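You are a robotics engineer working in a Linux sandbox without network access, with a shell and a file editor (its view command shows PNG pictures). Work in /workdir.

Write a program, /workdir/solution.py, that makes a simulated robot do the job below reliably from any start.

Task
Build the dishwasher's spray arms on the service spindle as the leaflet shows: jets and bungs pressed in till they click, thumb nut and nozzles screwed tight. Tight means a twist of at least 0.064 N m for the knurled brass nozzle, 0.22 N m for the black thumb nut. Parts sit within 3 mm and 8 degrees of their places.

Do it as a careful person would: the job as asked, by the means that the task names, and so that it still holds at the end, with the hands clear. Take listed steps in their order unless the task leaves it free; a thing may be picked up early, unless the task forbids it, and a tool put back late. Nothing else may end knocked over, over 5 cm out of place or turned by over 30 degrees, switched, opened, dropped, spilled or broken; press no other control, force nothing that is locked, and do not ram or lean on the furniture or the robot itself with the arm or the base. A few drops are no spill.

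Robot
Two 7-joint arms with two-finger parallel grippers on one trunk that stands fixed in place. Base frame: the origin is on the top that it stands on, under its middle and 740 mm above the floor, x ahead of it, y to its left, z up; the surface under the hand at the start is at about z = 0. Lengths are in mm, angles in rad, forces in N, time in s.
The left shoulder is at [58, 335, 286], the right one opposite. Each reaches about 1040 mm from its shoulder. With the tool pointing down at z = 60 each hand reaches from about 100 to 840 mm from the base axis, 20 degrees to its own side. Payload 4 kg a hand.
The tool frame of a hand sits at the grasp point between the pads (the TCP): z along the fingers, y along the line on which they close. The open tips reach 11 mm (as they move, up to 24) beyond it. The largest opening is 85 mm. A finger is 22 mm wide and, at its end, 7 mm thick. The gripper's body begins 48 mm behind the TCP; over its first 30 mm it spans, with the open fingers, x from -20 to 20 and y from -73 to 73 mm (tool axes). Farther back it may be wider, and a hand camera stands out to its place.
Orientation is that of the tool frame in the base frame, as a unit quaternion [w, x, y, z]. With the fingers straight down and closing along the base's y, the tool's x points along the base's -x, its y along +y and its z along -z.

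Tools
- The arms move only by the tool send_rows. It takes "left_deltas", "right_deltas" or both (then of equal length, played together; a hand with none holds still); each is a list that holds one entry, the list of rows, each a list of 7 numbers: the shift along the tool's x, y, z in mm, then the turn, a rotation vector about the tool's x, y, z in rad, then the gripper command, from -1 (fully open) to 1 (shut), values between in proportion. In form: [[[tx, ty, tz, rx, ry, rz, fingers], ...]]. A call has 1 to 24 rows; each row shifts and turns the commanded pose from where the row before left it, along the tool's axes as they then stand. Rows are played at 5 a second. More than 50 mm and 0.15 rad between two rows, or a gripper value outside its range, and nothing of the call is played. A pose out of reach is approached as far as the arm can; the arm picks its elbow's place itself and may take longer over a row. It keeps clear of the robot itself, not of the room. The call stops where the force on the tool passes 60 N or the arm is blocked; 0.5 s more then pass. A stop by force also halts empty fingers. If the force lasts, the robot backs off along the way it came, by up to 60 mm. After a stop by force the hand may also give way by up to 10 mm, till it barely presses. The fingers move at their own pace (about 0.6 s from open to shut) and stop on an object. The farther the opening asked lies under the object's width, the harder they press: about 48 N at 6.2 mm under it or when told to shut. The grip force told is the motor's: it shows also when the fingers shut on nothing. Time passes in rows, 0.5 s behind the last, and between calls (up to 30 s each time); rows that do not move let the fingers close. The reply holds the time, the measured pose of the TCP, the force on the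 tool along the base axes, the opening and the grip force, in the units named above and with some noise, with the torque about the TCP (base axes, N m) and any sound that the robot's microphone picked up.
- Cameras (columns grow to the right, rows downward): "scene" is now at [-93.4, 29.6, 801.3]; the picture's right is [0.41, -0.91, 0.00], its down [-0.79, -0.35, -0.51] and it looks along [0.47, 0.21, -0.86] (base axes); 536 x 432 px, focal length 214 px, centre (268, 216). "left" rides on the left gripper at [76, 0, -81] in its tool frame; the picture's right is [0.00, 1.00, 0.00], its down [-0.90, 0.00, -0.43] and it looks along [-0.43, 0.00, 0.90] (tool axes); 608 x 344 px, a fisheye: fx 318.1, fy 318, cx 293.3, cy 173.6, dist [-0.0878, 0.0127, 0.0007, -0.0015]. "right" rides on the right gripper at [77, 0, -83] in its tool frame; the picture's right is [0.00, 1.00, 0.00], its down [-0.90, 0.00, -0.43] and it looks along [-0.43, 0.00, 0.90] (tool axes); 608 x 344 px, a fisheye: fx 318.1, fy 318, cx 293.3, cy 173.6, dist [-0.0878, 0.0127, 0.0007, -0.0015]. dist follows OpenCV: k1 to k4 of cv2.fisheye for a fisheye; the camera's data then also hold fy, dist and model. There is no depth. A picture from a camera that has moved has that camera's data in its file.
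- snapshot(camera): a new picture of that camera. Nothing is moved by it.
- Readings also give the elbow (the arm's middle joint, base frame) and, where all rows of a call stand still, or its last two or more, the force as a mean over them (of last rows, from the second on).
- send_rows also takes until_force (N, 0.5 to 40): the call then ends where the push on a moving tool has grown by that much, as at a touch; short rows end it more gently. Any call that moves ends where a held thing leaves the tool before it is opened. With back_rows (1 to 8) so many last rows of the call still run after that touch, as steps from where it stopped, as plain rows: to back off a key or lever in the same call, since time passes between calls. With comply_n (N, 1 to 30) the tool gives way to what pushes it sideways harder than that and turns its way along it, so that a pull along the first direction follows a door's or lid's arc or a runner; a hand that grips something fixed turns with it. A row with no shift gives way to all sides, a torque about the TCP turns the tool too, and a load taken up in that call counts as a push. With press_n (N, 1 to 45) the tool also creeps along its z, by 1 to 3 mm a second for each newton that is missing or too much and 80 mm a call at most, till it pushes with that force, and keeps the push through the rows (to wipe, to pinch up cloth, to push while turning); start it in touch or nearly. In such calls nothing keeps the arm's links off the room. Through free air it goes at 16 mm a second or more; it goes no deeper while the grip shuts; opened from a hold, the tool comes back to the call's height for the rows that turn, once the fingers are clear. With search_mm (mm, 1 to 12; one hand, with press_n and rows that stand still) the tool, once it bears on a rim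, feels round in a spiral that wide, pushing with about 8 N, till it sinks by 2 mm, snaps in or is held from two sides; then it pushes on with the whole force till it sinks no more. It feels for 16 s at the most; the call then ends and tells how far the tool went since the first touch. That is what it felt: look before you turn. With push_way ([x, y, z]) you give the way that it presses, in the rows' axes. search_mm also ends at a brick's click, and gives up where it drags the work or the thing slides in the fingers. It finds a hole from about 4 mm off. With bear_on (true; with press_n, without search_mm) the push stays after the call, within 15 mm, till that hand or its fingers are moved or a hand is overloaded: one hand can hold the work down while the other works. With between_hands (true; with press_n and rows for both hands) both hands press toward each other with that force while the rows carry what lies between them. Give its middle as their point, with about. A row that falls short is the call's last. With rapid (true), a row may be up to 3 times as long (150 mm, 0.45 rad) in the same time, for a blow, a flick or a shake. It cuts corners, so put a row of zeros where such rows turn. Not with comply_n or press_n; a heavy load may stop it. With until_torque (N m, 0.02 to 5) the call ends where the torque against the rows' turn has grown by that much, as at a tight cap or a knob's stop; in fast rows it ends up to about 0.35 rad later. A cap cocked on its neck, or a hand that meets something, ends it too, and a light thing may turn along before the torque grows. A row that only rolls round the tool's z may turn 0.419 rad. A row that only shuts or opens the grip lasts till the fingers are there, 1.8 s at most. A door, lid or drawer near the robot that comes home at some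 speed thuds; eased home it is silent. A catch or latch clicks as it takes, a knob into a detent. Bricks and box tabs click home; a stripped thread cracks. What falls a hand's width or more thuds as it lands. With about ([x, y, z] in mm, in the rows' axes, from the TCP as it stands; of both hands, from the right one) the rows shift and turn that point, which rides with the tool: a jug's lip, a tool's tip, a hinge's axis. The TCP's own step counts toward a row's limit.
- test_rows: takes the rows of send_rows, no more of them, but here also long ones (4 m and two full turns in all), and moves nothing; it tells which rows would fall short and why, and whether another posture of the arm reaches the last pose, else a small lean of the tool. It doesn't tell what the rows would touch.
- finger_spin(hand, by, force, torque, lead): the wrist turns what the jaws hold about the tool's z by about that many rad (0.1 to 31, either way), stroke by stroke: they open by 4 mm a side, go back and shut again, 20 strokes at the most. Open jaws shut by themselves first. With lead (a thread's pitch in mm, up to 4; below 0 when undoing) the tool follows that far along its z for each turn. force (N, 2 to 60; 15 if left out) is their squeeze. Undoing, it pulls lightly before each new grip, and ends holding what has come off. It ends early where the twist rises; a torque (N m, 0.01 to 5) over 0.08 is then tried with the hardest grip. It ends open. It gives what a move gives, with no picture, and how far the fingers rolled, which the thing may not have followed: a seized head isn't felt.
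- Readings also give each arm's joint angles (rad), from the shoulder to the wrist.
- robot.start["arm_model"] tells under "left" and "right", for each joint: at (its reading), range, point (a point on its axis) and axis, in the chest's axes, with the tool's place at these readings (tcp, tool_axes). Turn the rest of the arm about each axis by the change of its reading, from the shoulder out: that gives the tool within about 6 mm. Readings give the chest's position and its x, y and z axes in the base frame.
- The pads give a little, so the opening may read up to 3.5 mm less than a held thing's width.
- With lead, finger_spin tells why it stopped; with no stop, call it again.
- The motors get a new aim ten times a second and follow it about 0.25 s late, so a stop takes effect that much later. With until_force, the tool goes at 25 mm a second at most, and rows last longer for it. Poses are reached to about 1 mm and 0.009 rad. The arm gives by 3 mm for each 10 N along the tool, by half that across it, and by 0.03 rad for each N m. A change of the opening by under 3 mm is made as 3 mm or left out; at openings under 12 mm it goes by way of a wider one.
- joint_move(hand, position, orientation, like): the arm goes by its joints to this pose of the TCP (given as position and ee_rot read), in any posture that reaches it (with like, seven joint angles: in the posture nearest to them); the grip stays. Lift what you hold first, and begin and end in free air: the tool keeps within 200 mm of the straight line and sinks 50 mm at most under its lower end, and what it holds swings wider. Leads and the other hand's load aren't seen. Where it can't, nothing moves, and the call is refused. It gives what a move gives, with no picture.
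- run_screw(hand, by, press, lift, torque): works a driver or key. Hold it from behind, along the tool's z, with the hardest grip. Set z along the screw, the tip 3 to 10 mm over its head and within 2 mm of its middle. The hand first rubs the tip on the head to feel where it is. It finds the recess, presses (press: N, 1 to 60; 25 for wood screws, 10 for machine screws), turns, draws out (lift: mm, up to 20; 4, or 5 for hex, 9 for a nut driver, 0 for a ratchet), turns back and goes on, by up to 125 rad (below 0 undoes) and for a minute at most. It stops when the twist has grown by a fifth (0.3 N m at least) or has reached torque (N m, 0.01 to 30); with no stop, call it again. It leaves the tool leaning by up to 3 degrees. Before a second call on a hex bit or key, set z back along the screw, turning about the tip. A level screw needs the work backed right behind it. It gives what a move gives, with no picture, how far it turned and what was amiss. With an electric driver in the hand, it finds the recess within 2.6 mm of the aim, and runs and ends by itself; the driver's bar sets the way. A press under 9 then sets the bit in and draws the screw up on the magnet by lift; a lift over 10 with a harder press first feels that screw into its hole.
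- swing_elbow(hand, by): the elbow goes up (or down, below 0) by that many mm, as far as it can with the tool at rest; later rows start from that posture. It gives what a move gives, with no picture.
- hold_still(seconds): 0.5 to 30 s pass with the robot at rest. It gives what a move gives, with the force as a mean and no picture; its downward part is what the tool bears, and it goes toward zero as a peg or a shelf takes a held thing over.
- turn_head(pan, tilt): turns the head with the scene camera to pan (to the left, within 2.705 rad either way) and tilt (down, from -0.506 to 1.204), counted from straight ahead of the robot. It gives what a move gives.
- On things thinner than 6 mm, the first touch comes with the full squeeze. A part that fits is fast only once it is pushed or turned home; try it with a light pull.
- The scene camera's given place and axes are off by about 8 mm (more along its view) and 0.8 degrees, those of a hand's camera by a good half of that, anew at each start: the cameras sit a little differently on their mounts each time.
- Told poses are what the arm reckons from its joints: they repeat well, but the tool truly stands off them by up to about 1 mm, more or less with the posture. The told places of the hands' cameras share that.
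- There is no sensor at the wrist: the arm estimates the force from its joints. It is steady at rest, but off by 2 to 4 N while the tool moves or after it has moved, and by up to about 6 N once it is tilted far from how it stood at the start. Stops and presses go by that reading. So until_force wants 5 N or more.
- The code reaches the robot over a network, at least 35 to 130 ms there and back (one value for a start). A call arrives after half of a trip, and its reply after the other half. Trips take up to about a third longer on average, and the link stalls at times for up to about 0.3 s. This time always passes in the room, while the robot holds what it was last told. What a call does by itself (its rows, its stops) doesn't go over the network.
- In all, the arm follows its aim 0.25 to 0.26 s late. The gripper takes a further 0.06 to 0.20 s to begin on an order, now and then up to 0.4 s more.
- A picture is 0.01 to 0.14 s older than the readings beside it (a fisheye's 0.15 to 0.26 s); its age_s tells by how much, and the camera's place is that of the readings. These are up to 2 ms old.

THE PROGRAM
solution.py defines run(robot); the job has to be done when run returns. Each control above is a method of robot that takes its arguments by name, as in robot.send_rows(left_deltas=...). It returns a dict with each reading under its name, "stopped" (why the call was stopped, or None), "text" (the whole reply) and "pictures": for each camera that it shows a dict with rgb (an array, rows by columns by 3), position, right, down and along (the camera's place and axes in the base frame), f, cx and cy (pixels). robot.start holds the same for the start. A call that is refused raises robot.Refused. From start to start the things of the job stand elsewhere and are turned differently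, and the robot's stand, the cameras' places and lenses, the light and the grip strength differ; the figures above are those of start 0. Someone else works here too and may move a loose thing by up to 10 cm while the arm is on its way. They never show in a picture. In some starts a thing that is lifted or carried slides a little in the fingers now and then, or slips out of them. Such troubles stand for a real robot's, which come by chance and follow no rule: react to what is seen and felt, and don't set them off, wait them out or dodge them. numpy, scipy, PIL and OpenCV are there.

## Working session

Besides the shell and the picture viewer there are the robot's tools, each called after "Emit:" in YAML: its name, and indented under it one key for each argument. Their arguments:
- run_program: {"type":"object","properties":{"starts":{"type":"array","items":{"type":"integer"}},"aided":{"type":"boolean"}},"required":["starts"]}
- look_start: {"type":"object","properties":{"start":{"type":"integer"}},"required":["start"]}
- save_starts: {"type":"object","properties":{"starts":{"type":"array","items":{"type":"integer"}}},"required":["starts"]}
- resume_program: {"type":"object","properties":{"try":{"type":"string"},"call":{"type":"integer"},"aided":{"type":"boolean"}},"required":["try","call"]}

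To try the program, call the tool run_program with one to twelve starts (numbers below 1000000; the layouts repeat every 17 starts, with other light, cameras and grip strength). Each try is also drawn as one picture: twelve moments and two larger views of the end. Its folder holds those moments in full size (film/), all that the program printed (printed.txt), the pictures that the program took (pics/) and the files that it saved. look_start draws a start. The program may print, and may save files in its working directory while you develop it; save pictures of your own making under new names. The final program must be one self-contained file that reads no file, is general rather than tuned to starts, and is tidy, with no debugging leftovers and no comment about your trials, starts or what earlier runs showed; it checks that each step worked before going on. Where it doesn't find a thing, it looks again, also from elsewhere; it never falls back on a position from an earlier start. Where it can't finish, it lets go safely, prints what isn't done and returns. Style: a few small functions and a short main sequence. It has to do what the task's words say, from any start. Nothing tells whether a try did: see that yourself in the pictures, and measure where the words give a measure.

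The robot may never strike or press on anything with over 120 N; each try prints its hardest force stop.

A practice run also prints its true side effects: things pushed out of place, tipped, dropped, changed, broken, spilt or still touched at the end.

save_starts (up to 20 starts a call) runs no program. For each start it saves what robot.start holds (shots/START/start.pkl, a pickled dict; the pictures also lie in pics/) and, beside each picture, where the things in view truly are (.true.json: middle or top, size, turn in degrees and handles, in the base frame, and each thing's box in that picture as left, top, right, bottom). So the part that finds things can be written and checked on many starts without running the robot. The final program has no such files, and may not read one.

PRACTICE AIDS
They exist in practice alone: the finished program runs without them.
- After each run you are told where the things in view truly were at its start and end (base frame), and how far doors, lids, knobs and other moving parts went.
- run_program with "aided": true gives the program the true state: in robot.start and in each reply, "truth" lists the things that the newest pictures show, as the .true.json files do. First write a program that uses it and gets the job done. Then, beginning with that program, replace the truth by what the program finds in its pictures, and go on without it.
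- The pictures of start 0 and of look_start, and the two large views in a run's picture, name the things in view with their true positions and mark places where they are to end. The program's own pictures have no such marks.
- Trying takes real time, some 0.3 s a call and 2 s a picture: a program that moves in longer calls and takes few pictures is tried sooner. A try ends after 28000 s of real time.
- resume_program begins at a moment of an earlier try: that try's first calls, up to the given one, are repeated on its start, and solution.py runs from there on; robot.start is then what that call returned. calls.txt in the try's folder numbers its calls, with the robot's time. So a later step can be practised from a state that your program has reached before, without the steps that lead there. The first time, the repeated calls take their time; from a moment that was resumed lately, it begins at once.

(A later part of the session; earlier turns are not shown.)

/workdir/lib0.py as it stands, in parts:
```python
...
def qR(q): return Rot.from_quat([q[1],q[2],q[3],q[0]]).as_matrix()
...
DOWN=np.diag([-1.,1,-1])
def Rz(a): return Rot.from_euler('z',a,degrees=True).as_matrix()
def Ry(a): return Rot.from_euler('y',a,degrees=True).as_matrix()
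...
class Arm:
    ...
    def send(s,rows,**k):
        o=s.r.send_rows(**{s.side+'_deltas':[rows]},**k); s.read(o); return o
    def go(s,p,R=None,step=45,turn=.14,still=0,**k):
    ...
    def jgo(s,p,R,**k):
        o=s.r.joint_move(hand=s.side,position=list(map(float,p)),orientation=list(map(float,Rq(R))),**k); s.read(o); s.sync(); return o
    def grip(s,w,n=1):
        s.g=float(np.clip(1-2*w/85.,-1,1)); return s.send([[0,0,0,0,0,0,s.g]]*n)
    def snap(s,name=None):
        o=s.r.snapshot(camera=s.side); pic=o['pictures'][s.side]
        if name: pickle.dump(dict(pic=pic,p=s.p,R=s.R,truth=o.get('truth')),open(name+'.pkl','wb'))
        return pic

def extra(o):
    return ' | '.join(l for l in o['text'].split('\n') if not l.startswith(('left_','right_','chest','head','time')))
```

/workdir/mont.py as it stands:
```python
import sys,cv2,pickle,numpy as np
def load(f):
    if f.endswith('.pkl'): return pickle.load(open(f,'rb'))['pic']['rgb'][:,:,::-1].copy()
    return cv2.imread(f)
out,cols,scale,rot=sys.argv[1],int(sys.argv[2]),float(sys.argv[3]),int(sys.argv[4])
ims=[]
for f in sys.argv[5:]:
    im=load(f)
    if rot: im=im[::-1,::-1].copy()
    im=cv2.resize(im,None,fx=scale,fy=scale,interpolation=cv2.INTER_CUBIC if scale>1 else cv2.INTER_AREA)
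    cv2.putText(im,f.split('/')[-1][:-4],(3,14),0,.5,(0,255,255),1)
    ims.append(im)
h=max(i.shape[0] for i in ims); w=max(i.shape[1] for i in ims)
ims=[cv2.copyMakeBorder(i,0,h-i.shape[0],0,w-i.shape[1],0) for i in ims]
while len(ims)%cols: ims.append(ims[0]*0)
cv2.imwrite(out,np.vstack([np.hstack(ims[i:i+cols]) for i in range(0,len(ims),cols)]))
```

View /workdir/tmp/a.png

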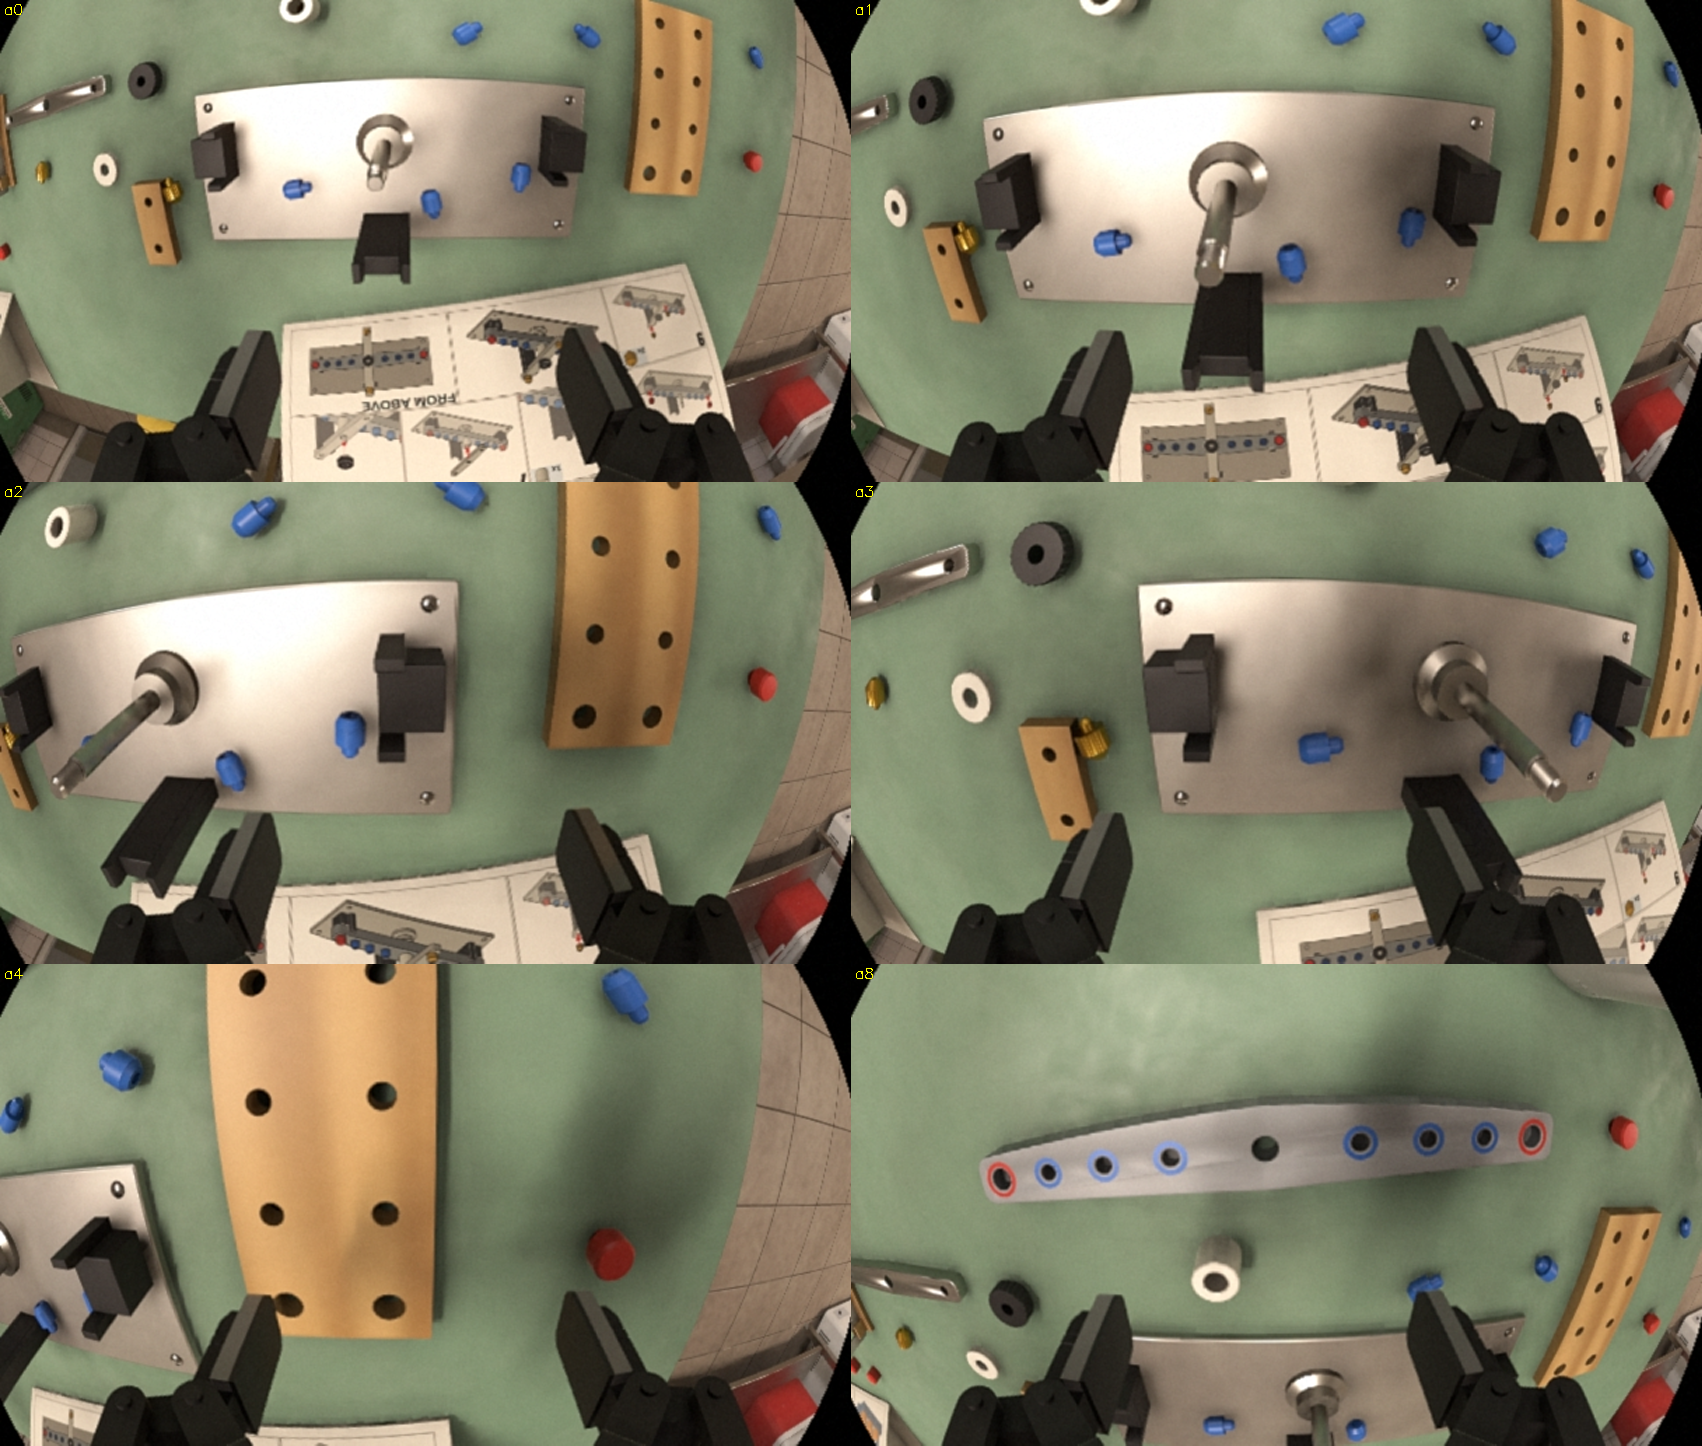

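View /workdir/tmp/b.png

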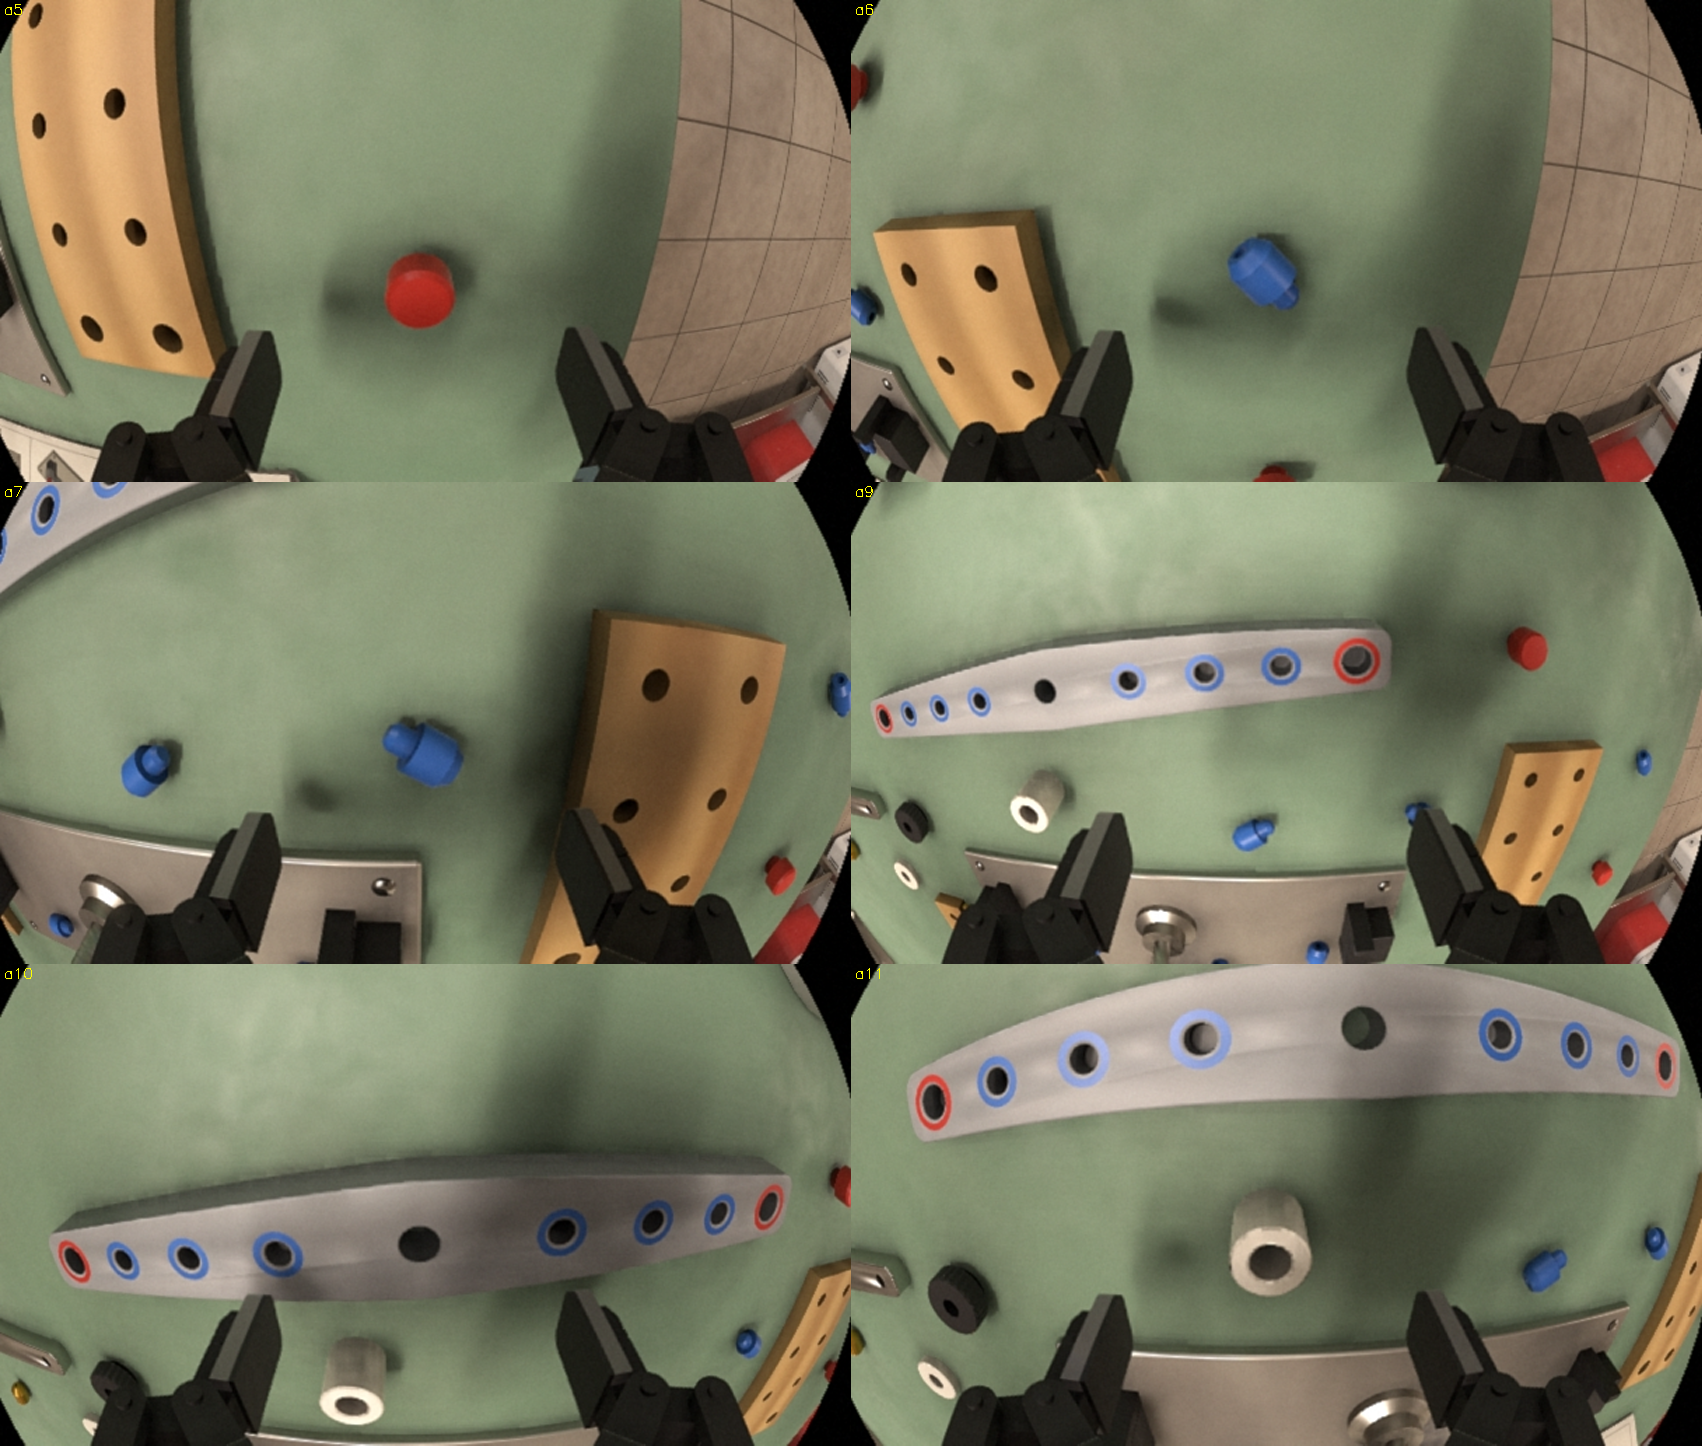

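View /workdir/tmp/c.png

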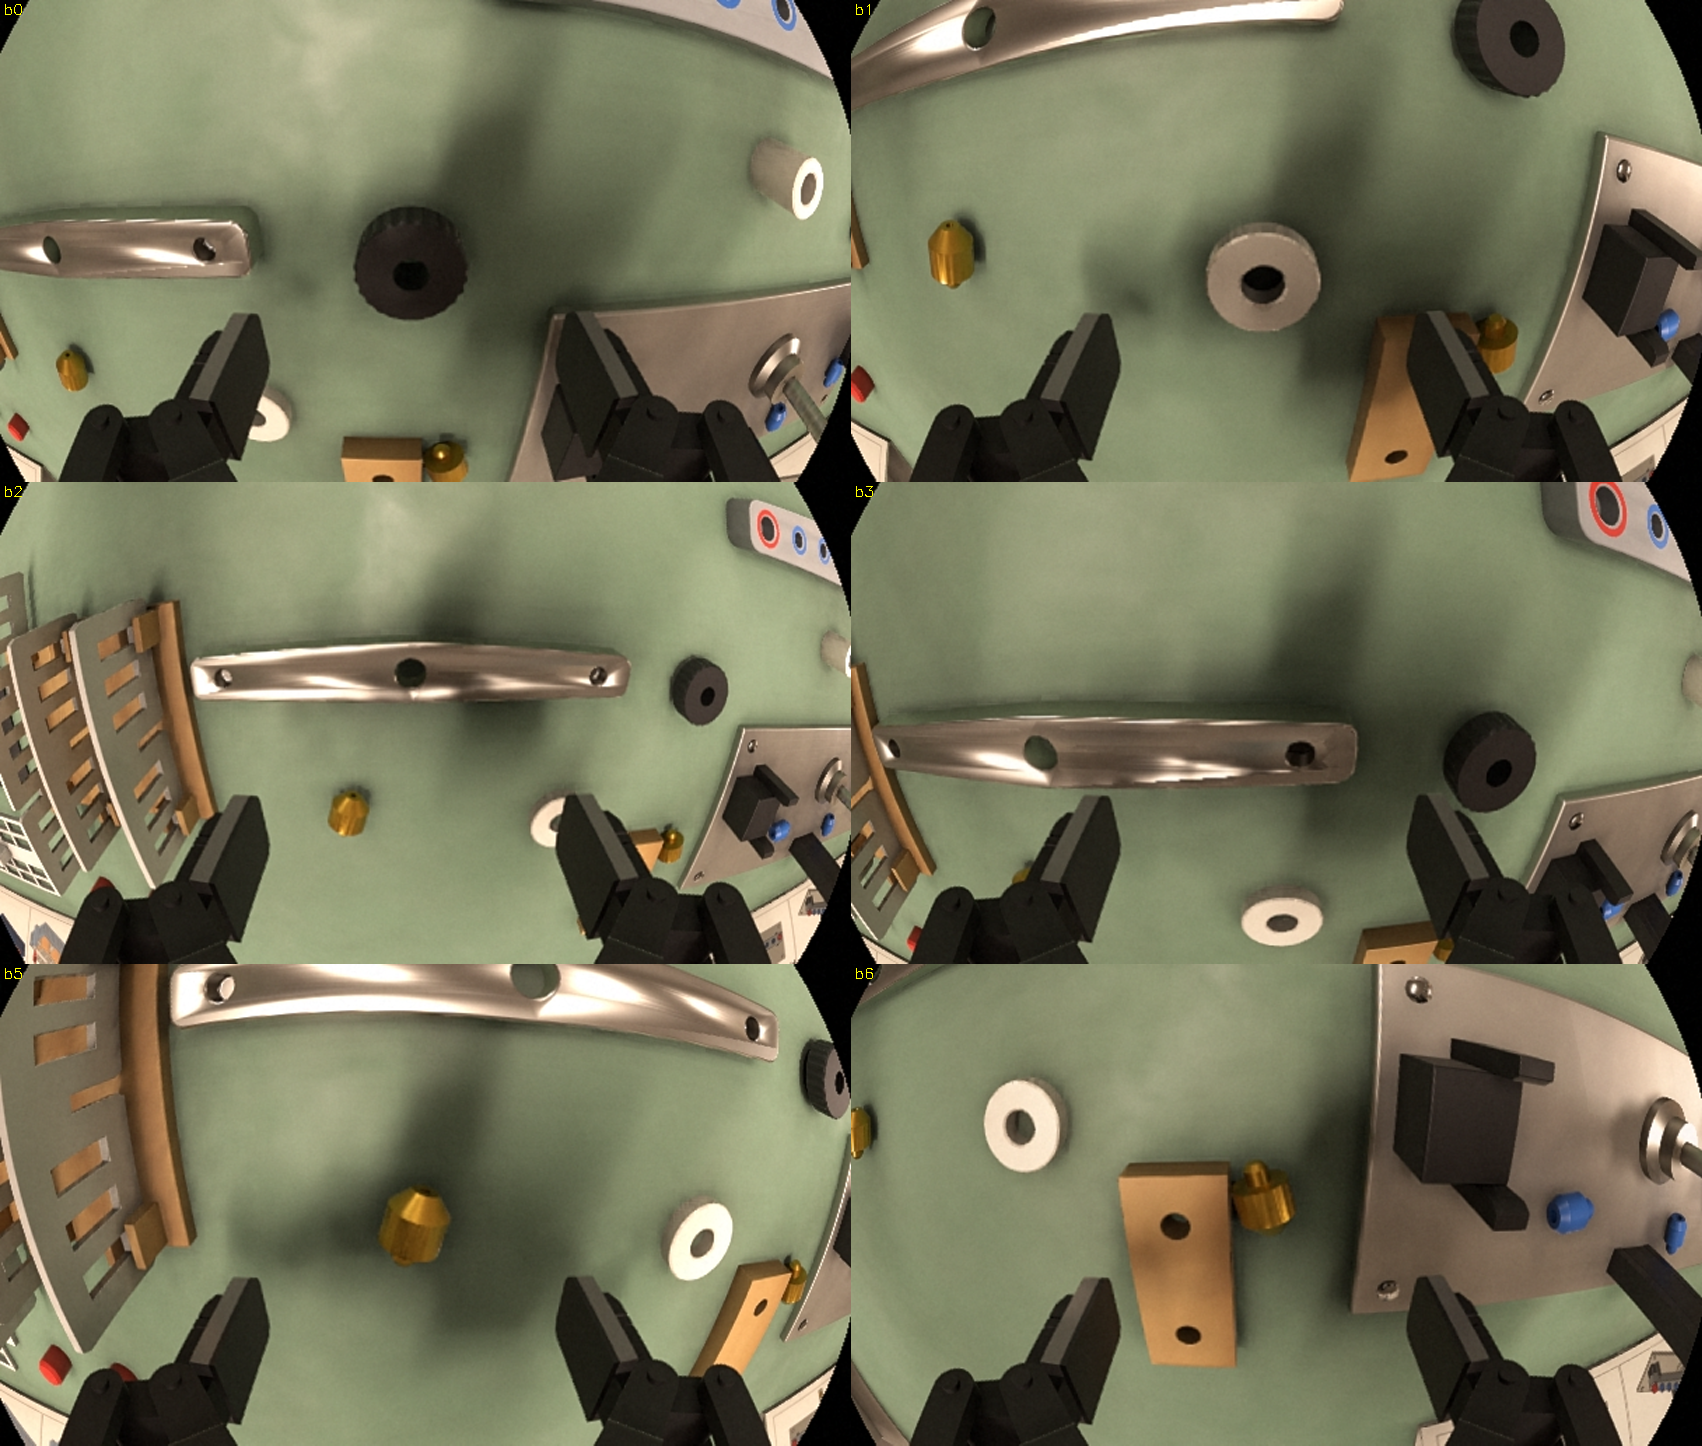

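```bash
cd /workdir; cat > kin0.py <<'E'
import numpy as np
from scipy.spatial.transform import Rotation as Rot
def skew(a): return np.array([[0,-a[2],a[1]],[a[2],0,-a[0]],[-a[1],a[0],0]])
class Chain:
    def __init__(s,start,side):
        m=start['arm_model'][side]; c=np.array(start['chest position'])
        s.q0=np.array(m['at']); s.lo,s.hi=np.array(m['range']).T
        s.pts=np.array(m['point'])+c; a=np.array(m['axis']); s.ax=a/np.linalg.norm(a,axis=1)[:,None]
        s.tcp=np.array(m['tcp'])+c; s.R0=np.array(m['tool_axes']).T
        s.K=[skew(a) for a in s.ax]
    def fk(s,q):
        q=np.atleast_2d(q); n=len(q); R=np.tile(np.eye(3),(n,1,1)); t=np.zeros((n,3)); P=[];A=[]
        for i in range(7):
            p=R@s.pts[i]+t; P.append(p); A.append(R@s.ax[i])
            d=(q[:,i]-s.q0[i])[:,None,None]
            R=R@(np.eye(3)+np.sin(d)*s.K[i]+(1-np.cos(d))*(s.K[i]@s.K[i])); t=p-R@s.pts[i]
        return np.stack(P,1),np.stack(A,1),R@s.tcp+t,R@s.R0
    def ik(s,p,R,q,it=60):
        q=np.atleast_2d(q).copy()
        for k in range(it):
            P,A,t,Rt=s.fk(q)
            e=np.concatenate([(p-t)/300,Rot.from_matrix(R@Rt.transpose(0,2,1)).as_rotvec()],1)
            J=np.concatenate([np.cross(A,t[:,None]-P)/300,A],2).transpose(0,2,1)
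            Ji=J.transpose(0,2,1)@np.linalg.inv(J@J.transpose(0,2,1)+1e-3*np.eye(6))
            z=np.zeros_like(q); z[:,2]=-.3*q[:,2]*(k<it-10)
            d=(Ji@(e-(J@z[...,None])[...,0])[...,None])[...,0]+z
            q+=d/np.maximum(1,np.abs(d).max(1)/.4)[:,None]
        q[:,[4,6]]=(q[:,[4,6]]+np.pi)%(2*np.pi)-np.pi
        return q,np.abs(e).max(1)
E
python3 - <<'E'
import sys; sys.path.insert(0,'/workdir')
from kin0 import *; from lib0 import *
np.set_printoptions(precision=3,suppress=True,linewidth=150)
d=pickle.load(open('/workdir/shots/1/start.pkl','rb'))
for side in ['left','right']:
    c=Chain(d,side); P,A,t,R=c.fk(np.zeros(7)); print(P[0],A[0],t,R)
c=Chain(d,'left')
print(c.fk([-0.059, 1.007, -1.325, 2.155, 1.716, 1.428, 0.904])[2:],qR([0.297, -0.066, 0.952, 0.021]))
for yaw in [0,90,180,270]:
    print(c.ik(np.array([400,190,200.]),Rz(yaw)@DOWN,[0,.3,0,1.6,0,1.2,0]))
E
```

```text
[[  60.     330.     157.6  ]
 [  59.996  335.341  285.9  ]
 [  59.976  341.751  496.321]
 [  59.954  335.381  706.667]
 [  59.916  329.015  915.111]
 [  59.891  328.858 1021.07 ]
 [  59.894  328.689 1188.57 ]] [[ 0.  0. -1.]
 [-0.  1.  0.]
 [-0. -0.  1.]
 [-0.  1. -0.]
 [ 0.  0.  1.]
 [-0.  1. -0.]
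 [ 0. -0.  1.]] [[  59.811  328.73  1330.57 ]] [[[-1.  0.  0.]
  [-0. -1. -0.]
  [ 0. -0.  1.]]]
[[  60.    -330.     157.6  ]
 [  59.998 -335.408  285.9  ]
 [  59.977 -341.771  496.305]
 [  59.979 -335.422  706.745]
 [  60.046 -328.997  915.151]
 [  60.044 -328.851 1021.045]
 [  59.948 -328.632 1188.444]] [[ 0.  0.  1.]
 [-0.  1.  0.]
 [ 0. -0. -1.]
 [-0.  1. -0.]
 [ 0. -0. -1.]
 [-0.  1. -0.]
 [ 0. -0. -1.]] [[  59.872 -328.628 1330.544]] [[[-1.  0. -0.]
  [-0. -1.  0.]
  [-0.  0.  1.]]]
(array([[484.951, 123.514, 120.126]]), array([[[-0.814, -0.139,  0.564],
        [-0.114,  0.99 ,  0.08 ],
        [-0.57 ,  0.001, -0.822]]])) [[-0.815 -0.138  0.563]
 [-0.113  0.99   0.079]
 [-0.569  0.001 -0.823]]
(array([[0.387, 0.268, 0.   , 1.921, 0.   , 0.953, 2.755]]), array([0.]))
(array([[ 0.387,  0.268, -0.   ,  1.921,  0.   ,  0.953,  1.184]]), array([0.]))
(array([[ 0.387,  0.268, -0.   ,  1.921,  0.   ,  0.953, -0.387]]), array([0.]))
(array([[ 0.387,  0.268,  0.   ,  1.921,  0.   ,  0.953, -1.958]]), array([0.]))
```

```bash
cd /workdir; cat > solution.py <<'E'
import sys; sys.path.insert(0,'/workdir')
from lib0 import *; from kin0 import *
np.set_printoptions(precision=3,suppress=True,linewidth=150)
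CAM=np.array([76,0,-81.]); ALONG=np.array([-.43,0,.9])
def run(robot):
    L=Arm(robot,'left'); Rr=Arm(robot,'right')
    L.c=Chain(robot.start,'left'); Rr.c=Chain(robot.start,'right')
    def jm(A,p,R,name=None):
        p=np.array(p,float)
        b=A.c.pts[0]; a=np.arctan2(p[1]-b[1],p[0]-b[0])*A.c.ax[0][2]
        q,e=A.c.ik(p,R,[[a,.5,0,1.6,0,1.2,0],A.q])
        ok=[i for i in range(2) if e[i]<1e-3 and (q[i]>A.c.lo).all() and (q[i]<A.c.hi).all()]
        if not ok: print('noik',name,q,e); return
        t=A.o['time']
        try: o=A.jgo(p,R,like=list(map(float,q[ok[0]])))
        except robot.Refused as ex: print('refused',name,ex); return
        print(name,'dt %.1f'%(o['time']-t),A.p-p,A.q-q[ok[0]],o['stopped'],extra(o)[:200])
        if name:
            A.send([[0,0,0,0,0,0,A.g]]); A.snap(name)
    def aim(A,name,tgt,d,yaw,tilt):
        R=Rz(yaw)@Ry(tilt)@DOWN
        jm(A,np.array(tgt)-R@(CAM+ALONG*d),R,name)
    jm(Rr,[400,-400,350],Rz(150)@DOWN)
    k=0
    for tgt,d,yaw,tilt in [((400,190,20),360,0,25),((400,190,20),360,60,10),((400,190,20),330,120,10),((400,190,20),330,180,25),((400,190,20),330,240,10),((400,190,20),330,290,10),
        ((400,300,20),260,290,15),((400,300,20),260,180,30),((400,300,20),260,90,15),((400,80,20),260,90,15),((400,80,20),260,180,30),((400,80,20),260,270,15),
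        ((360,460,10),240,270,20),((360,460,10),200,180,20),((360,460,10),200,90,20),((360,460,10),240,30,10),
        ((400,190,60),260,180,55),((400,190,60),260,180,80),((400,190,60),260,230,75),((400,190,60),260,140,75)]:
        aim(L,'c%d'%k,tgt,d,yaw,tilt); k+=1
    # gripper views
    L.go(L.cp+[0,0,150]); jm(L,[400,130,300],Rz(180)@DOWN)
    jm(Rr,[400,-100,380],Rz(270)@Ry(70)@DOWN,'g0')
    L.grip(16); Rr.snap('g1'); pickle.dump((L.p,L.R,L.w),open('g1L.pkl','wb'))
    jm(L,[400,130,300],Rz(270)@DOWN); Rr.snap('g2'); pickle.dump((L.p,L.R,L.w),open('g2L.pkl','wb'))
    jm(L,[400,130,300],Rz(90)@DOWN); Rr.snap('g3'); pickle.dump((L.p,L.R,L.w),open('g3L.pkl','wb'))
    L.grip(40); Rr.snap('g4'); pickle.dump((L.p,L.R,L.w),open('g4L.pkl','wb'))
    L.grip(0); Rr.snap('g5'); pickle.dump((L.p,L.R,L.w),open('g5L.pkl','wb'))
    L.snap('f0'); print(L.w)
    for w in (10,16,25,40,60,85): L.grip(w); L.snap('f%d'%w); print(w,L.w)
E
```

```text
(no output)
```

Emit:
run_program:
  starts: [1]

```text
start 1: the program ran to its end; ended at 150 s after 71 calls; force stops 0; side effects: none; picture: runs/005_start1/film.png
truly, at the start (base frame, mm): bearing ring middle [395.0, -112.0, 5.0], turned -52.0 degrees; grey wash arm middle [210.0, 134.0, 11.0], turned -86.0 degrees; spacer sleeve middle [279.0, 108.0, 15.0], turned 171.0 degrees; steel rinse arm middle [311.0, -192.0, 7.0], turned 90.0 degrees; blue jet middle [302.0, 234.0, 8.0], turned 123.0 degrees; blue jet middle [273.0, 544.0, 8.0], turned 40.0 degrees; blue jet middle [418.0, 278.0, 16.0], turned -94.0 degrees; blue jet middle [295.0, 331.0, 8.0], turned -122.0 degrees; blue jet middle [441.0, 207.0, 16.0], turned 14.0 degrees; blue jet middle [425.0, 99.0, 16.0], turned 98.0 degrees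; red bung middle [384.0, 547.0, 11.0], turned -129.0 degrees; red bung middle [190.0, 375.0, 11.0], turned 110.0 degrees; knurled brass nozzle middle [422.0, -26.0, 9.0], turned 105.0 degrees; knurled brass nozzle middle [386.0, -223.0, 10.0], turned 164.0 degrees; black thumb nut middle [317.0, -42.0, 9.0], turned 148.0 degrees; spray arm leaflet middle [632.0, 286.0, 133.0], turned -82.0 degrees
truly, at the end (base frame, mm): bearing ring middle [395.0, -112.0, 5.0], turned -52.0 degrees; grey wash arm middle [210.0, 134.0, 11.0], turned -86.0 degrees; spacer sleeve middle [279.0, 108.0, 15.0], turned 171.0 degrees; steel rinse arm middle [311.0, -192.0, 7.0], turned 90.0 degrees; blue jet middle [302.0, 234.0, 8.0], turned 123.0 degrees; blue jet middle [273.0, 544.0, 8.0], turned 40.0 degrees; blue jet middle [418.0, 278.0, 16.0], turned -94.0 degrees; blue jet middle [295.0, 331.0, 8.0], turned -122.0 degrees; blue jet middle [441.0, 207.0, 16.0], turned 14.0 degrees; blue jet middle [425.0, 99.0, 16.0], turned 98.0 degrees; red bung middle [384.0, 547.0, 11.0], turned -129.0 degrees; red bung middle [190.0, 375.0, 11.0], turned 110.0 degrees; knurled brass nozzle middle [422.0, -26.0, 9.0], turned 105.0 degrees; knurled brass nozzle middle [386.0, -223.0, 10.0], turned 164.0 degrees; black thumb nut middle [317.0, -42.0, 9.0], turned 148.0 degrees; spray arm leaflet middle [632.0, 286.0, 133.0], turned -82.0 degrees
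None dt 8.9 [-0.1 -0.2 -0.1] [ 0.052  0.     0.059 -0.001 -0.005  0.003  0.01 ] None 
c0 dt 12.9 [-0.279  0.4   -0.135] [-0.028  0.001 -0.047 -0.     0.016 -0.004 -0.018] None 
c1 dt 3.8 [-0.197 -0.637 -0.092] [ 0.011  0.002  0.012 -0.001 -0.004  0.003 -0.   ] None 
c2 dt 3.8 [-0.195  0.221 -0.062] [ 0.054 -0.     0.061 -0.002 -0.012  0.007  0.01 ] None 
c3 dt 5.9 [ 0.06   0.3   -0.513] [-0.032  0.001 -0.028  0.001 -0.005 -0.003  0.007] None 
c4 dt 2.6 [0.205 0.279 0.338] [ 0.017 -0.002  0.019  0.    -0.001  0.001  0.   ] None 
c5 dt 3.1 [ 0.168  0.061 -0.162] [ 0.047 -0.001  0.058  0.001 -0.012 -0.002  0.014] None 
c6 dt 1.4 [-0.317  0.216 -0.252] [ 0.039 -0.002  0.056  0.004 -0.023 -0.008  0.03 ] None 
noik c7 [[ 0.201 -0.052 -0.002  2.641  1.211  0.108 -1.386]
 [ 0.204 -0.052  0.     2.641  1.212  0.108 -1.387]] [0. 0.]
c8 dt 13.1 [-0.1   -0.419 -0.152] [-0.039  0.002 -0.049 -0.001  0.017 -0.005 -0.02 ] None 
c9 dt 2.7 [-0.5    0.081  0.148] [ 0.006 -0.002  0.003  0.001  0.003 -0.002 -0.006] None 
c10 dt 10.1 [0.096 0.2   0.198] [ 0.029  0.     0.033 -0.004 -0.02  -0.001  0.022] None 
c11 dt 3.2 [-0.2   -0.181 -0.052] [ 0.032  0.001  0.051 -0.002 -0.026  0.001  0.026] None 
c12 dt 2.8 [-0.5    0.013 -0.261] [ 0.021 -0.004  0.028  0.005 -0.01  -0.01   0.006] None 
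noik c13 [[-0.696  0.258 -0.044  2.538 -1.257  0.209  1.877]
 [-0.658  0.257 -0.     2.537  1.877 -0.221 -1.255]] [0. 0.]
c14 dt 13.8 [ 0.2   -0.063 -0.15 ] [-0.009  0.001 -0.02  -0.003  0.017 -0.001 -0.023] None 
noik c15 [[-0.428  0.381 -0.001  1.983 -0.02   0.951  3.059]
 [-0.428  0.381 -0.     1.983 -0.02   0.951  3.059]] [0. 0.]
noik c16 [[ 1.694  0.44  -0.     2.822  1.532  0.95   2.995]
 [-1.009 -1.632 -0.625  2.808 -1.347  1.211  0.816]] [0. 0.]
noik c17 [[ 2.227  1.322 -0.     2.64   1.223  0.979  2.368]
 [-3.963  1.323  0.108  2.645 -1.917 -0.866 -0.723]] [0. 0.]
c18 dt 16.3 [ 0.24   0.313 -0.379] [ 0.029 -0.     0.046  0.002 -0.02  -0.026  0.027] None 
noik c19 [[-1.544  1.356 -0.001  2.818 -1.459  0.864 -2.058]
 [ 4.183  1.653 -0.838  2.797  2.926  0.141 -0.649]] [0. 0.]
None dt 6.8 [-0.2 -0.5 -0.1] [-0.011  0.001 -0.017 -0.002  0.009  0.002 -0.016] None 
g0 dt 114.4 [0.2 0.1 0. ] [-0.01   0.003 -0.012 -0.002  0.001  0.    -0.003] None 
None dt 5.4 [-0.1 -0.1 -0.1] [ 0.01  -0.001  0.014  0.002 -0.002 -0.003  0.001] None 
None dt 9.8 [-0.1 -0.3 -0.3] [-0.017  0.001 -0.023 -0.     0.007 -0.    -0.013] None 
0.0
10 10.0
16 15.9
25 24.8
40 40.0
60 60.0
85 84.8
```

```bash
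cd /workdir; R=runs/005_start1; python3 mont.py tmp/a.png 2 1.4 1 $R/g{0,1,2,3}.pkl $R/f16.pkl $R/c18.pkl; cat $R/calls.txt | tr '\n' ';' | cut -c1-1500; ls -la --time-style=full-iso $R/solution.py $R/printed.txt $R/c0.pkl $R/f85.pkl
```

```text
1 8.9 s joint_move;2 12.9 s joint_move;3 13.7 s send_rows;4 13.7 s snapshot;5 17.5 s joint_move;6 18.3 s send_rows;7 18.3 s snapshot;8 22.1 s joint_move;9 22.9 s send_rows;10 22.9 s snapshot;11 28.8 s joint_move;12 29.6 s send_rows;13 29.6 s snapshot;14 32.2 s joint_move;15 33.0 s send_rows;16 33.0 s snapshot;17 36.1 s joint_move;18 36.9 s send_rows;19 37.0 s snapshot;20 38.3 s joint_move;21 39.1 s send_rows;22 39.1 s snapshot;23 52.2 s joint_move;24 53.0 s send_rows;25 53.1 s snapshot;26 55.7 s joint_move;27 56.5 s send_rows;28 56.5 s snapshot;29 66.6 s joint_move;30 67.4 s send_rows;31 67.5 s snapshot;32 70.6 s joint_move;33 71.4 s send_rows;34 71.4 s snapshot;35 74.2 s joint_move;36 75.0 s send_rows;37 75.0 s snapshot;38 88.8 s joint_move;39 89.5 s send_rows;40 89.6 s snapshot;41 105.8 s joint_move;42 106.6 s send_rows;43 106.7 s snapshot;44 108.2 s send_rows;45 115.0 s joint_move;46 123.3 s joint_move;47 124.0 s send_rows;48 124.1 s snapshot;49 125.5 s send_rows;50 125.6 s snapshot;51 130.9 s joint_move;52 130.9 s snapshot;53 140.7 s joint_move;54 140.8 s snapshot;55 141.8 s send_rows;56 141.8 s snapshot;57 143.0 s send_rows;58 143.1 s snapshot;59 143.2 s snapshot;60 144.3 s send_rows;61 144.4 s snapshot;62 145.4 s send_rows;63 145.4 s snapshot;64 146.4 s send_rows;65 146.5 s snapshot;66 147.6 s send_rows;67 147.7 s snapshot;68 148.7 s send_rows;69 148.8 s snapshot;70 149.9 s send_rows;71 150.0 s snapshot;
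-rw-r--r-- 1 agent agent 628262 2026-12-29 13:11:45.618290607 +0000 runs/005_start1/c0.pkl
-rw-r--r-- 1 agent agent 628262 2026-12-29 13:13:21.578815424 +0000 runs/005_start1/f85.pkl
-rw-r--r-- 1 agent agent   2474 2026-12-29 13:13:21.578815424 +0000 runs/005_start1/printed.txt
-rw-r--r-- 1 agent agent   2405 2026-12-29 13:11:36.342493973 +0000 runs/005_start1/solution.py
```

View /workdir/tmp/a.png

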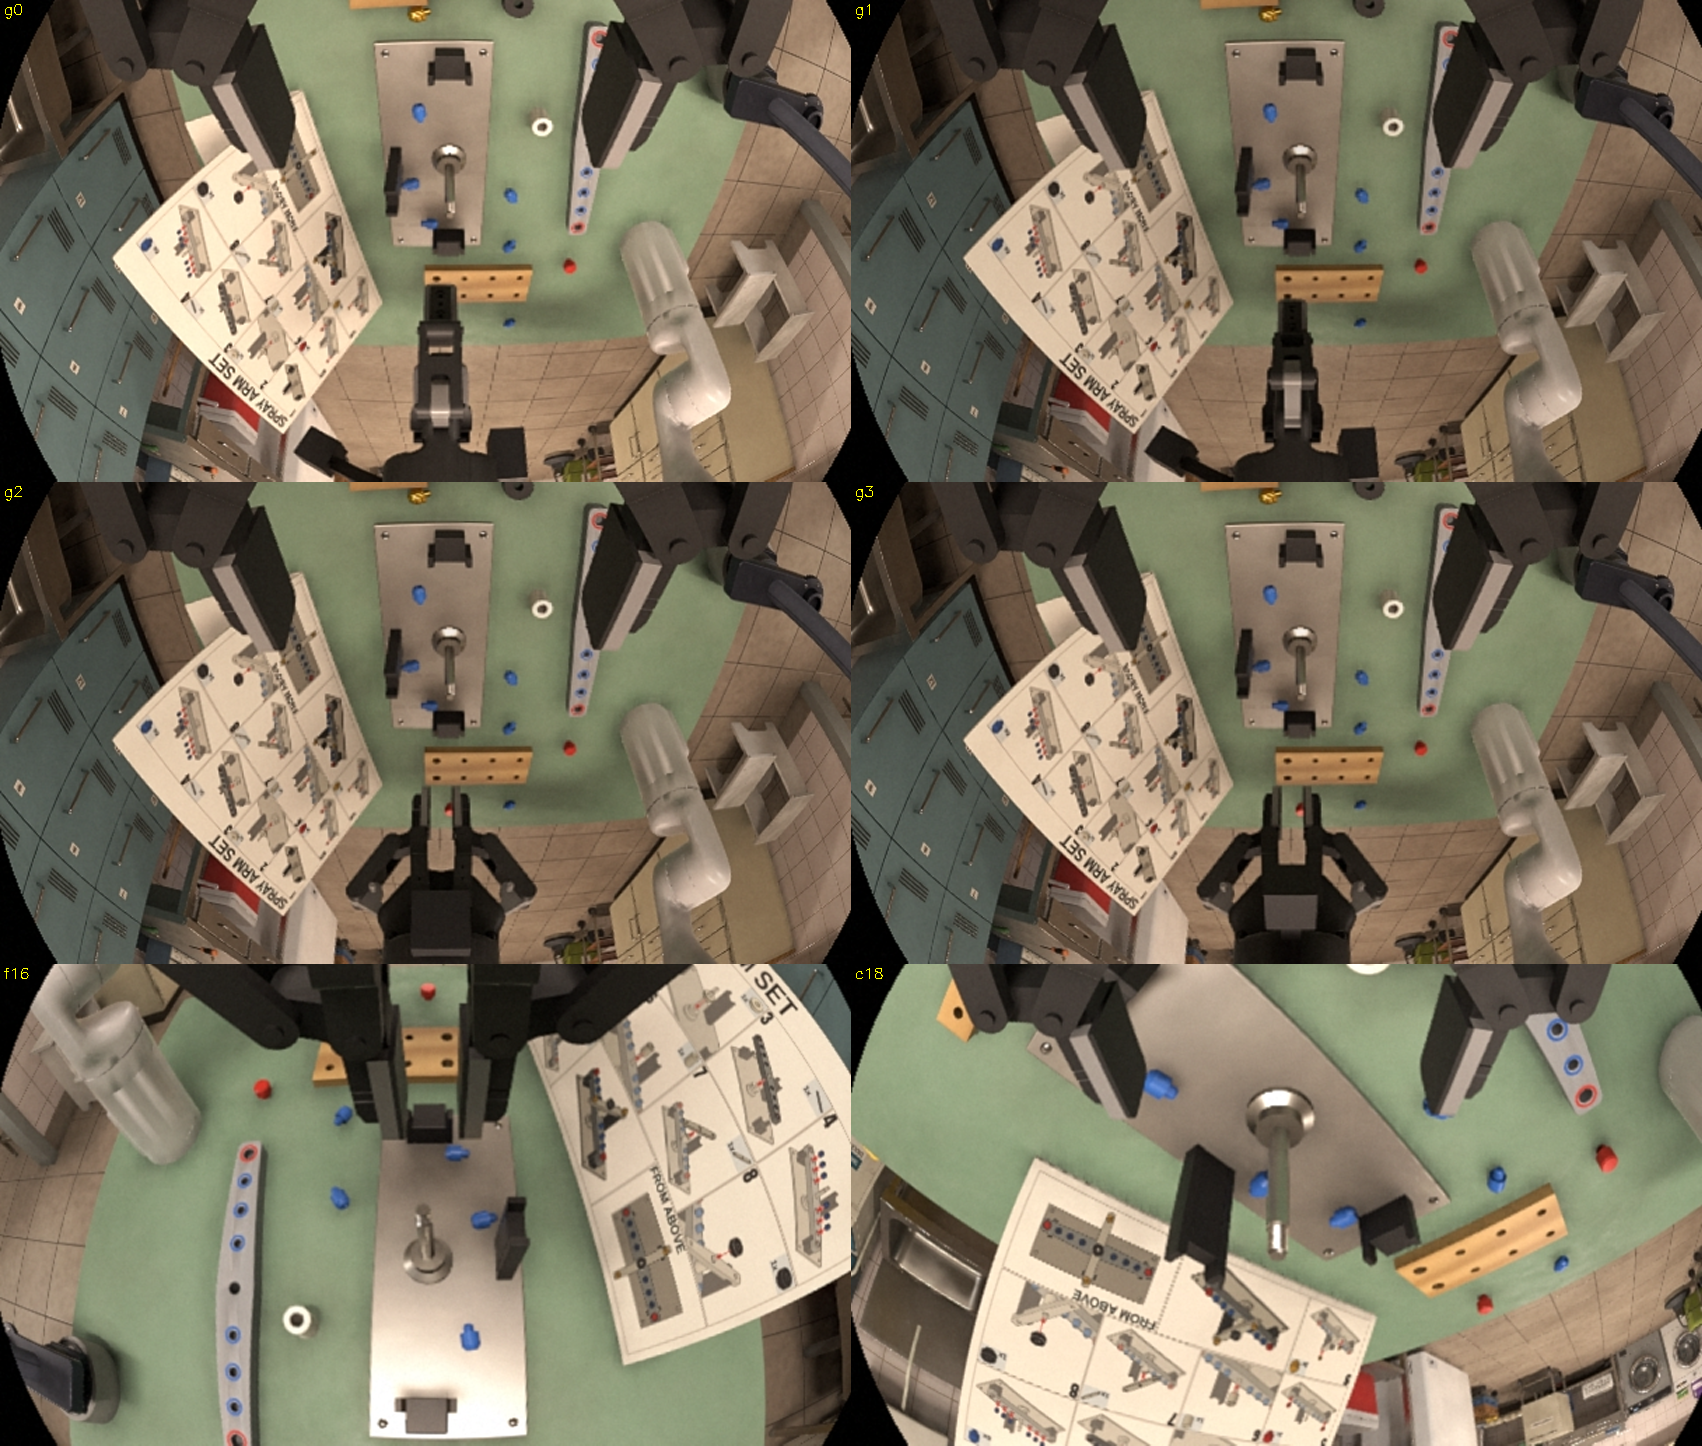

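```bash
cd /workdir; cat > vis0.py <<'E'
import numpy as np, cv2, pickle
from scipy.spatial.transform import Rotation as Rot
np.set_printoptions(precision=2,suppress=True,linewidth=170)
class View:
    def __init__(s,pic,fix=np.zeros(6)):
        s.pic=pic; s.rgb=pic['rgb']; s.f=np.array([pic['f'],pic.get('fy',pic['f'])]); s.c=np.array([pic['cx'],pic['cy']]); s.k=pic.get('dist'); s.set(fix)
    def set(s,fix):
        R=np.array([s.pic['right'],s.pic['down'],s.pic['along']]).T
        s.pos=np.array(s.pic['position'])+R@fix[:3]; s.R=R@Rot.from_rotvec(np.asarray(fix[3:])/300).as_matrix()
    def proj(s,P):
        X=(np.asarray(P,float)-s.pos)@s.R
        if s.k is None: return X[...,:2]/X[...,2:]*s.f+s.c
        r=np.hypot(X[...,0],X[...,1])+1e-9; t=np.minimum(np.arctan2(r,X[...,2]),1.5); t2=t*t; k=s.k
        return X[...,:2]*(t*(1+t2*(k[0]+t2*(k[1]+t2*(k[2]+t2*k[3]))))/r)[...,None]*s.f+s.c
    def ray(s,uv):
        d=(np.asarray(uv,float)-s.c)/s.f
        if s.k is None: return np.concatenate([d,np.ones_like(d[...,:1])],-1)@s.R.T
        r=np.hypot(d[...,0],d[...,1])+1e-9; t=r.copy(); k=s.k
        for _ in range(12): t2=t*t; t=np.minimum(r/(1+t2*(k[0]+t2*(k[1]+t2*(k[2]+t2*k[3])))),1.5)
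        return np.concatenate([d*(np.sin(t)/r)[...,None],np.cos(t)[...,None]],-1)@s.R.T
    def hit(s,uv,z):
        d=s.ray(uv); return s.pos+d*((z-s.pos[2])/d[...,2])[...,None]
    def warp(s,o,ex,ey,w,h,img=None):
        g=np.asarray(o,float)+np.arange(w)[None,:,None]*np.asarray(ex,float)+np.arange(h)[:,None,None]*np.asarray(ey,float)
        return cv2.remap(s.rgb if img is None else img,s.proj(g).astype(np.float32),None,cv2.INTER_CUBIC)
def load(f,fix=np.zeros(6)):
    d=pickle.load(open(f,'rb')); v=View(d['pic'],fix); v.p=d['p']; v.Rt=d['R']; v.truth=d.get('truth'); return v
E
cat > ba0.py <<'E'
from vis0 import *; import glob
from scipy.optimize import least_squares
from scipy import ndimage as ni
fs=sorted(glob.glob('runs/005_start1/c*.pkl'))+['runs/004_start1/a%d.pkl'%i for i in range(12)]
V=[load(f) for f in fs]
def feats(v):
    out=[]
    for kind,z,o,w,h in [('w',14,(250,-100),260,640),('r',22,(150,-60),120,400)]:
        im=v.warp([o[0],o[1],z],[.5,0,0],[0,.5,0],2*w,2*h).astype(float)+1
        r,g,b=im.transpose(2,0,1)
        m=((r>1.2*g)&(g>1.25*b)) if kind=='w' else ((b>1.15*r)|(r>1.7*g))
        if kind=='w': m&=r>.55*ni.maximum_filter(r*m,31)
        fill=ni.binary_fill_holes(m); lab,n=ni.label(fill&~m if kind=='w' else fill)
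        for i in range(1,n+1):
            ys,xs=np.nonzero(lab==i); a=len(ys)/4
            if not(45<a<200 if kind=='w' else 170<a<400): continue
            ev=np.linalg.eigvalsh(np.cov(xs,ys))
            if ev[1]>1.2*ev[0]: continue
            if kind=='r' and m[ys,xs].mean()>.75: continue
            P=np.array([o[0]+xs.mean()/2,o[1]+ys.mean()/2,z])
            if np.linalg.norm(P-v.pos)<420: out.append((kind,P,np.sqrt(a*4/np.pi)))
    return out
pts=[];obs=[];dia={}
for vi,v in enumerate(V):
    for k,P,d in feats(v):
        ds=[np.linalg.norm(P-q[1]) for q in pts]
        if ds and min(ds)<15: j=int(np.argmin(ds))
        else: pts.append((k,P)); j=len(pts)-1
        obs.append((vi,j,v.proj(P))); dia.setdefault(j,[]).append(d)
cnt=np.bincount([o[1] for o in obs]); obs=[o for o in obs if cnt[o[1]]>=3]
def res(x):
    for v in V: v.set(x[:6])
    P=x[6:].reshape(-1,3)
    return np.concatenate([V[vi].proj(P[j])-uv for vi,j,uv in obs]+[(x[6:]-x0[6:])*1e-3])
x0=np.r_[np.zeros(6),np.array([p[1] for p in pts]).ravel()]
r=least_squares(res,x0,loss='soft_l1',f_scale=.3)
print(r.x[:6],np.sqrt(np.mean(r.fun[:2*len(obs)]**2)),np.median(np.abs(r.fun[:2*len(obs)])),len(obs))
P=r.x[6:].reshape(-1,3)
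for j in np.lexsort((P[:,1],[p[0] for p in pts])):
    if cnt[j]>=3: print(pts[j][0],P[j],cnt[j],'%.1f'%np.median(dia[j]))
np.save('tmp/fix1L.npy',r.x[:6])
E
python3 ba0.py
```

```text
[-2.9  -3.95 -6.88 -0.38  1.36  3.1 ] 0.2805850437210613 0.1902275101510824 139
r [221.87 -12.43  21.22] 4 20.1
r [219.48  20.14  20.67] 3 17.1
r [216.85  53.32  20.79] 3 16.9
r [213.99  88.48  21.2 ] 5 16.8
r [206.92 178.33  21.55] 4 16.7
r [204.06 213.03  21.83] 4 16.9
r [201.6  246.07  21.51] 4 16.8
r [199.05 278.89  21.35] 6 19.8
w [479.51 -56.11  13.18] 7 8.9
w [431.49 -56.06  13.28] 7 8.9
w [271.62 401.    13.23] 5 9.3
w [409.65 401.12  12.82] 7 13.0
w [317.52 401.29  12.85] 7 9.2
w [363.76 401.43  12.89] 12 9.5
w [409.79 401.57  13.04] 4 13.7
w [317.91 401.73  13.11] 9 9.7
w [271.95 401.86  13.  ] 7 9.8
w [409.76 447.49  13.05] 9 13.5
w [363.77 447.59  13.2 ] 12 9.7
w [271.84 447.64  13.07] 8 9.5
w [317.83 447.71  13.1 ] 12 9.5
```

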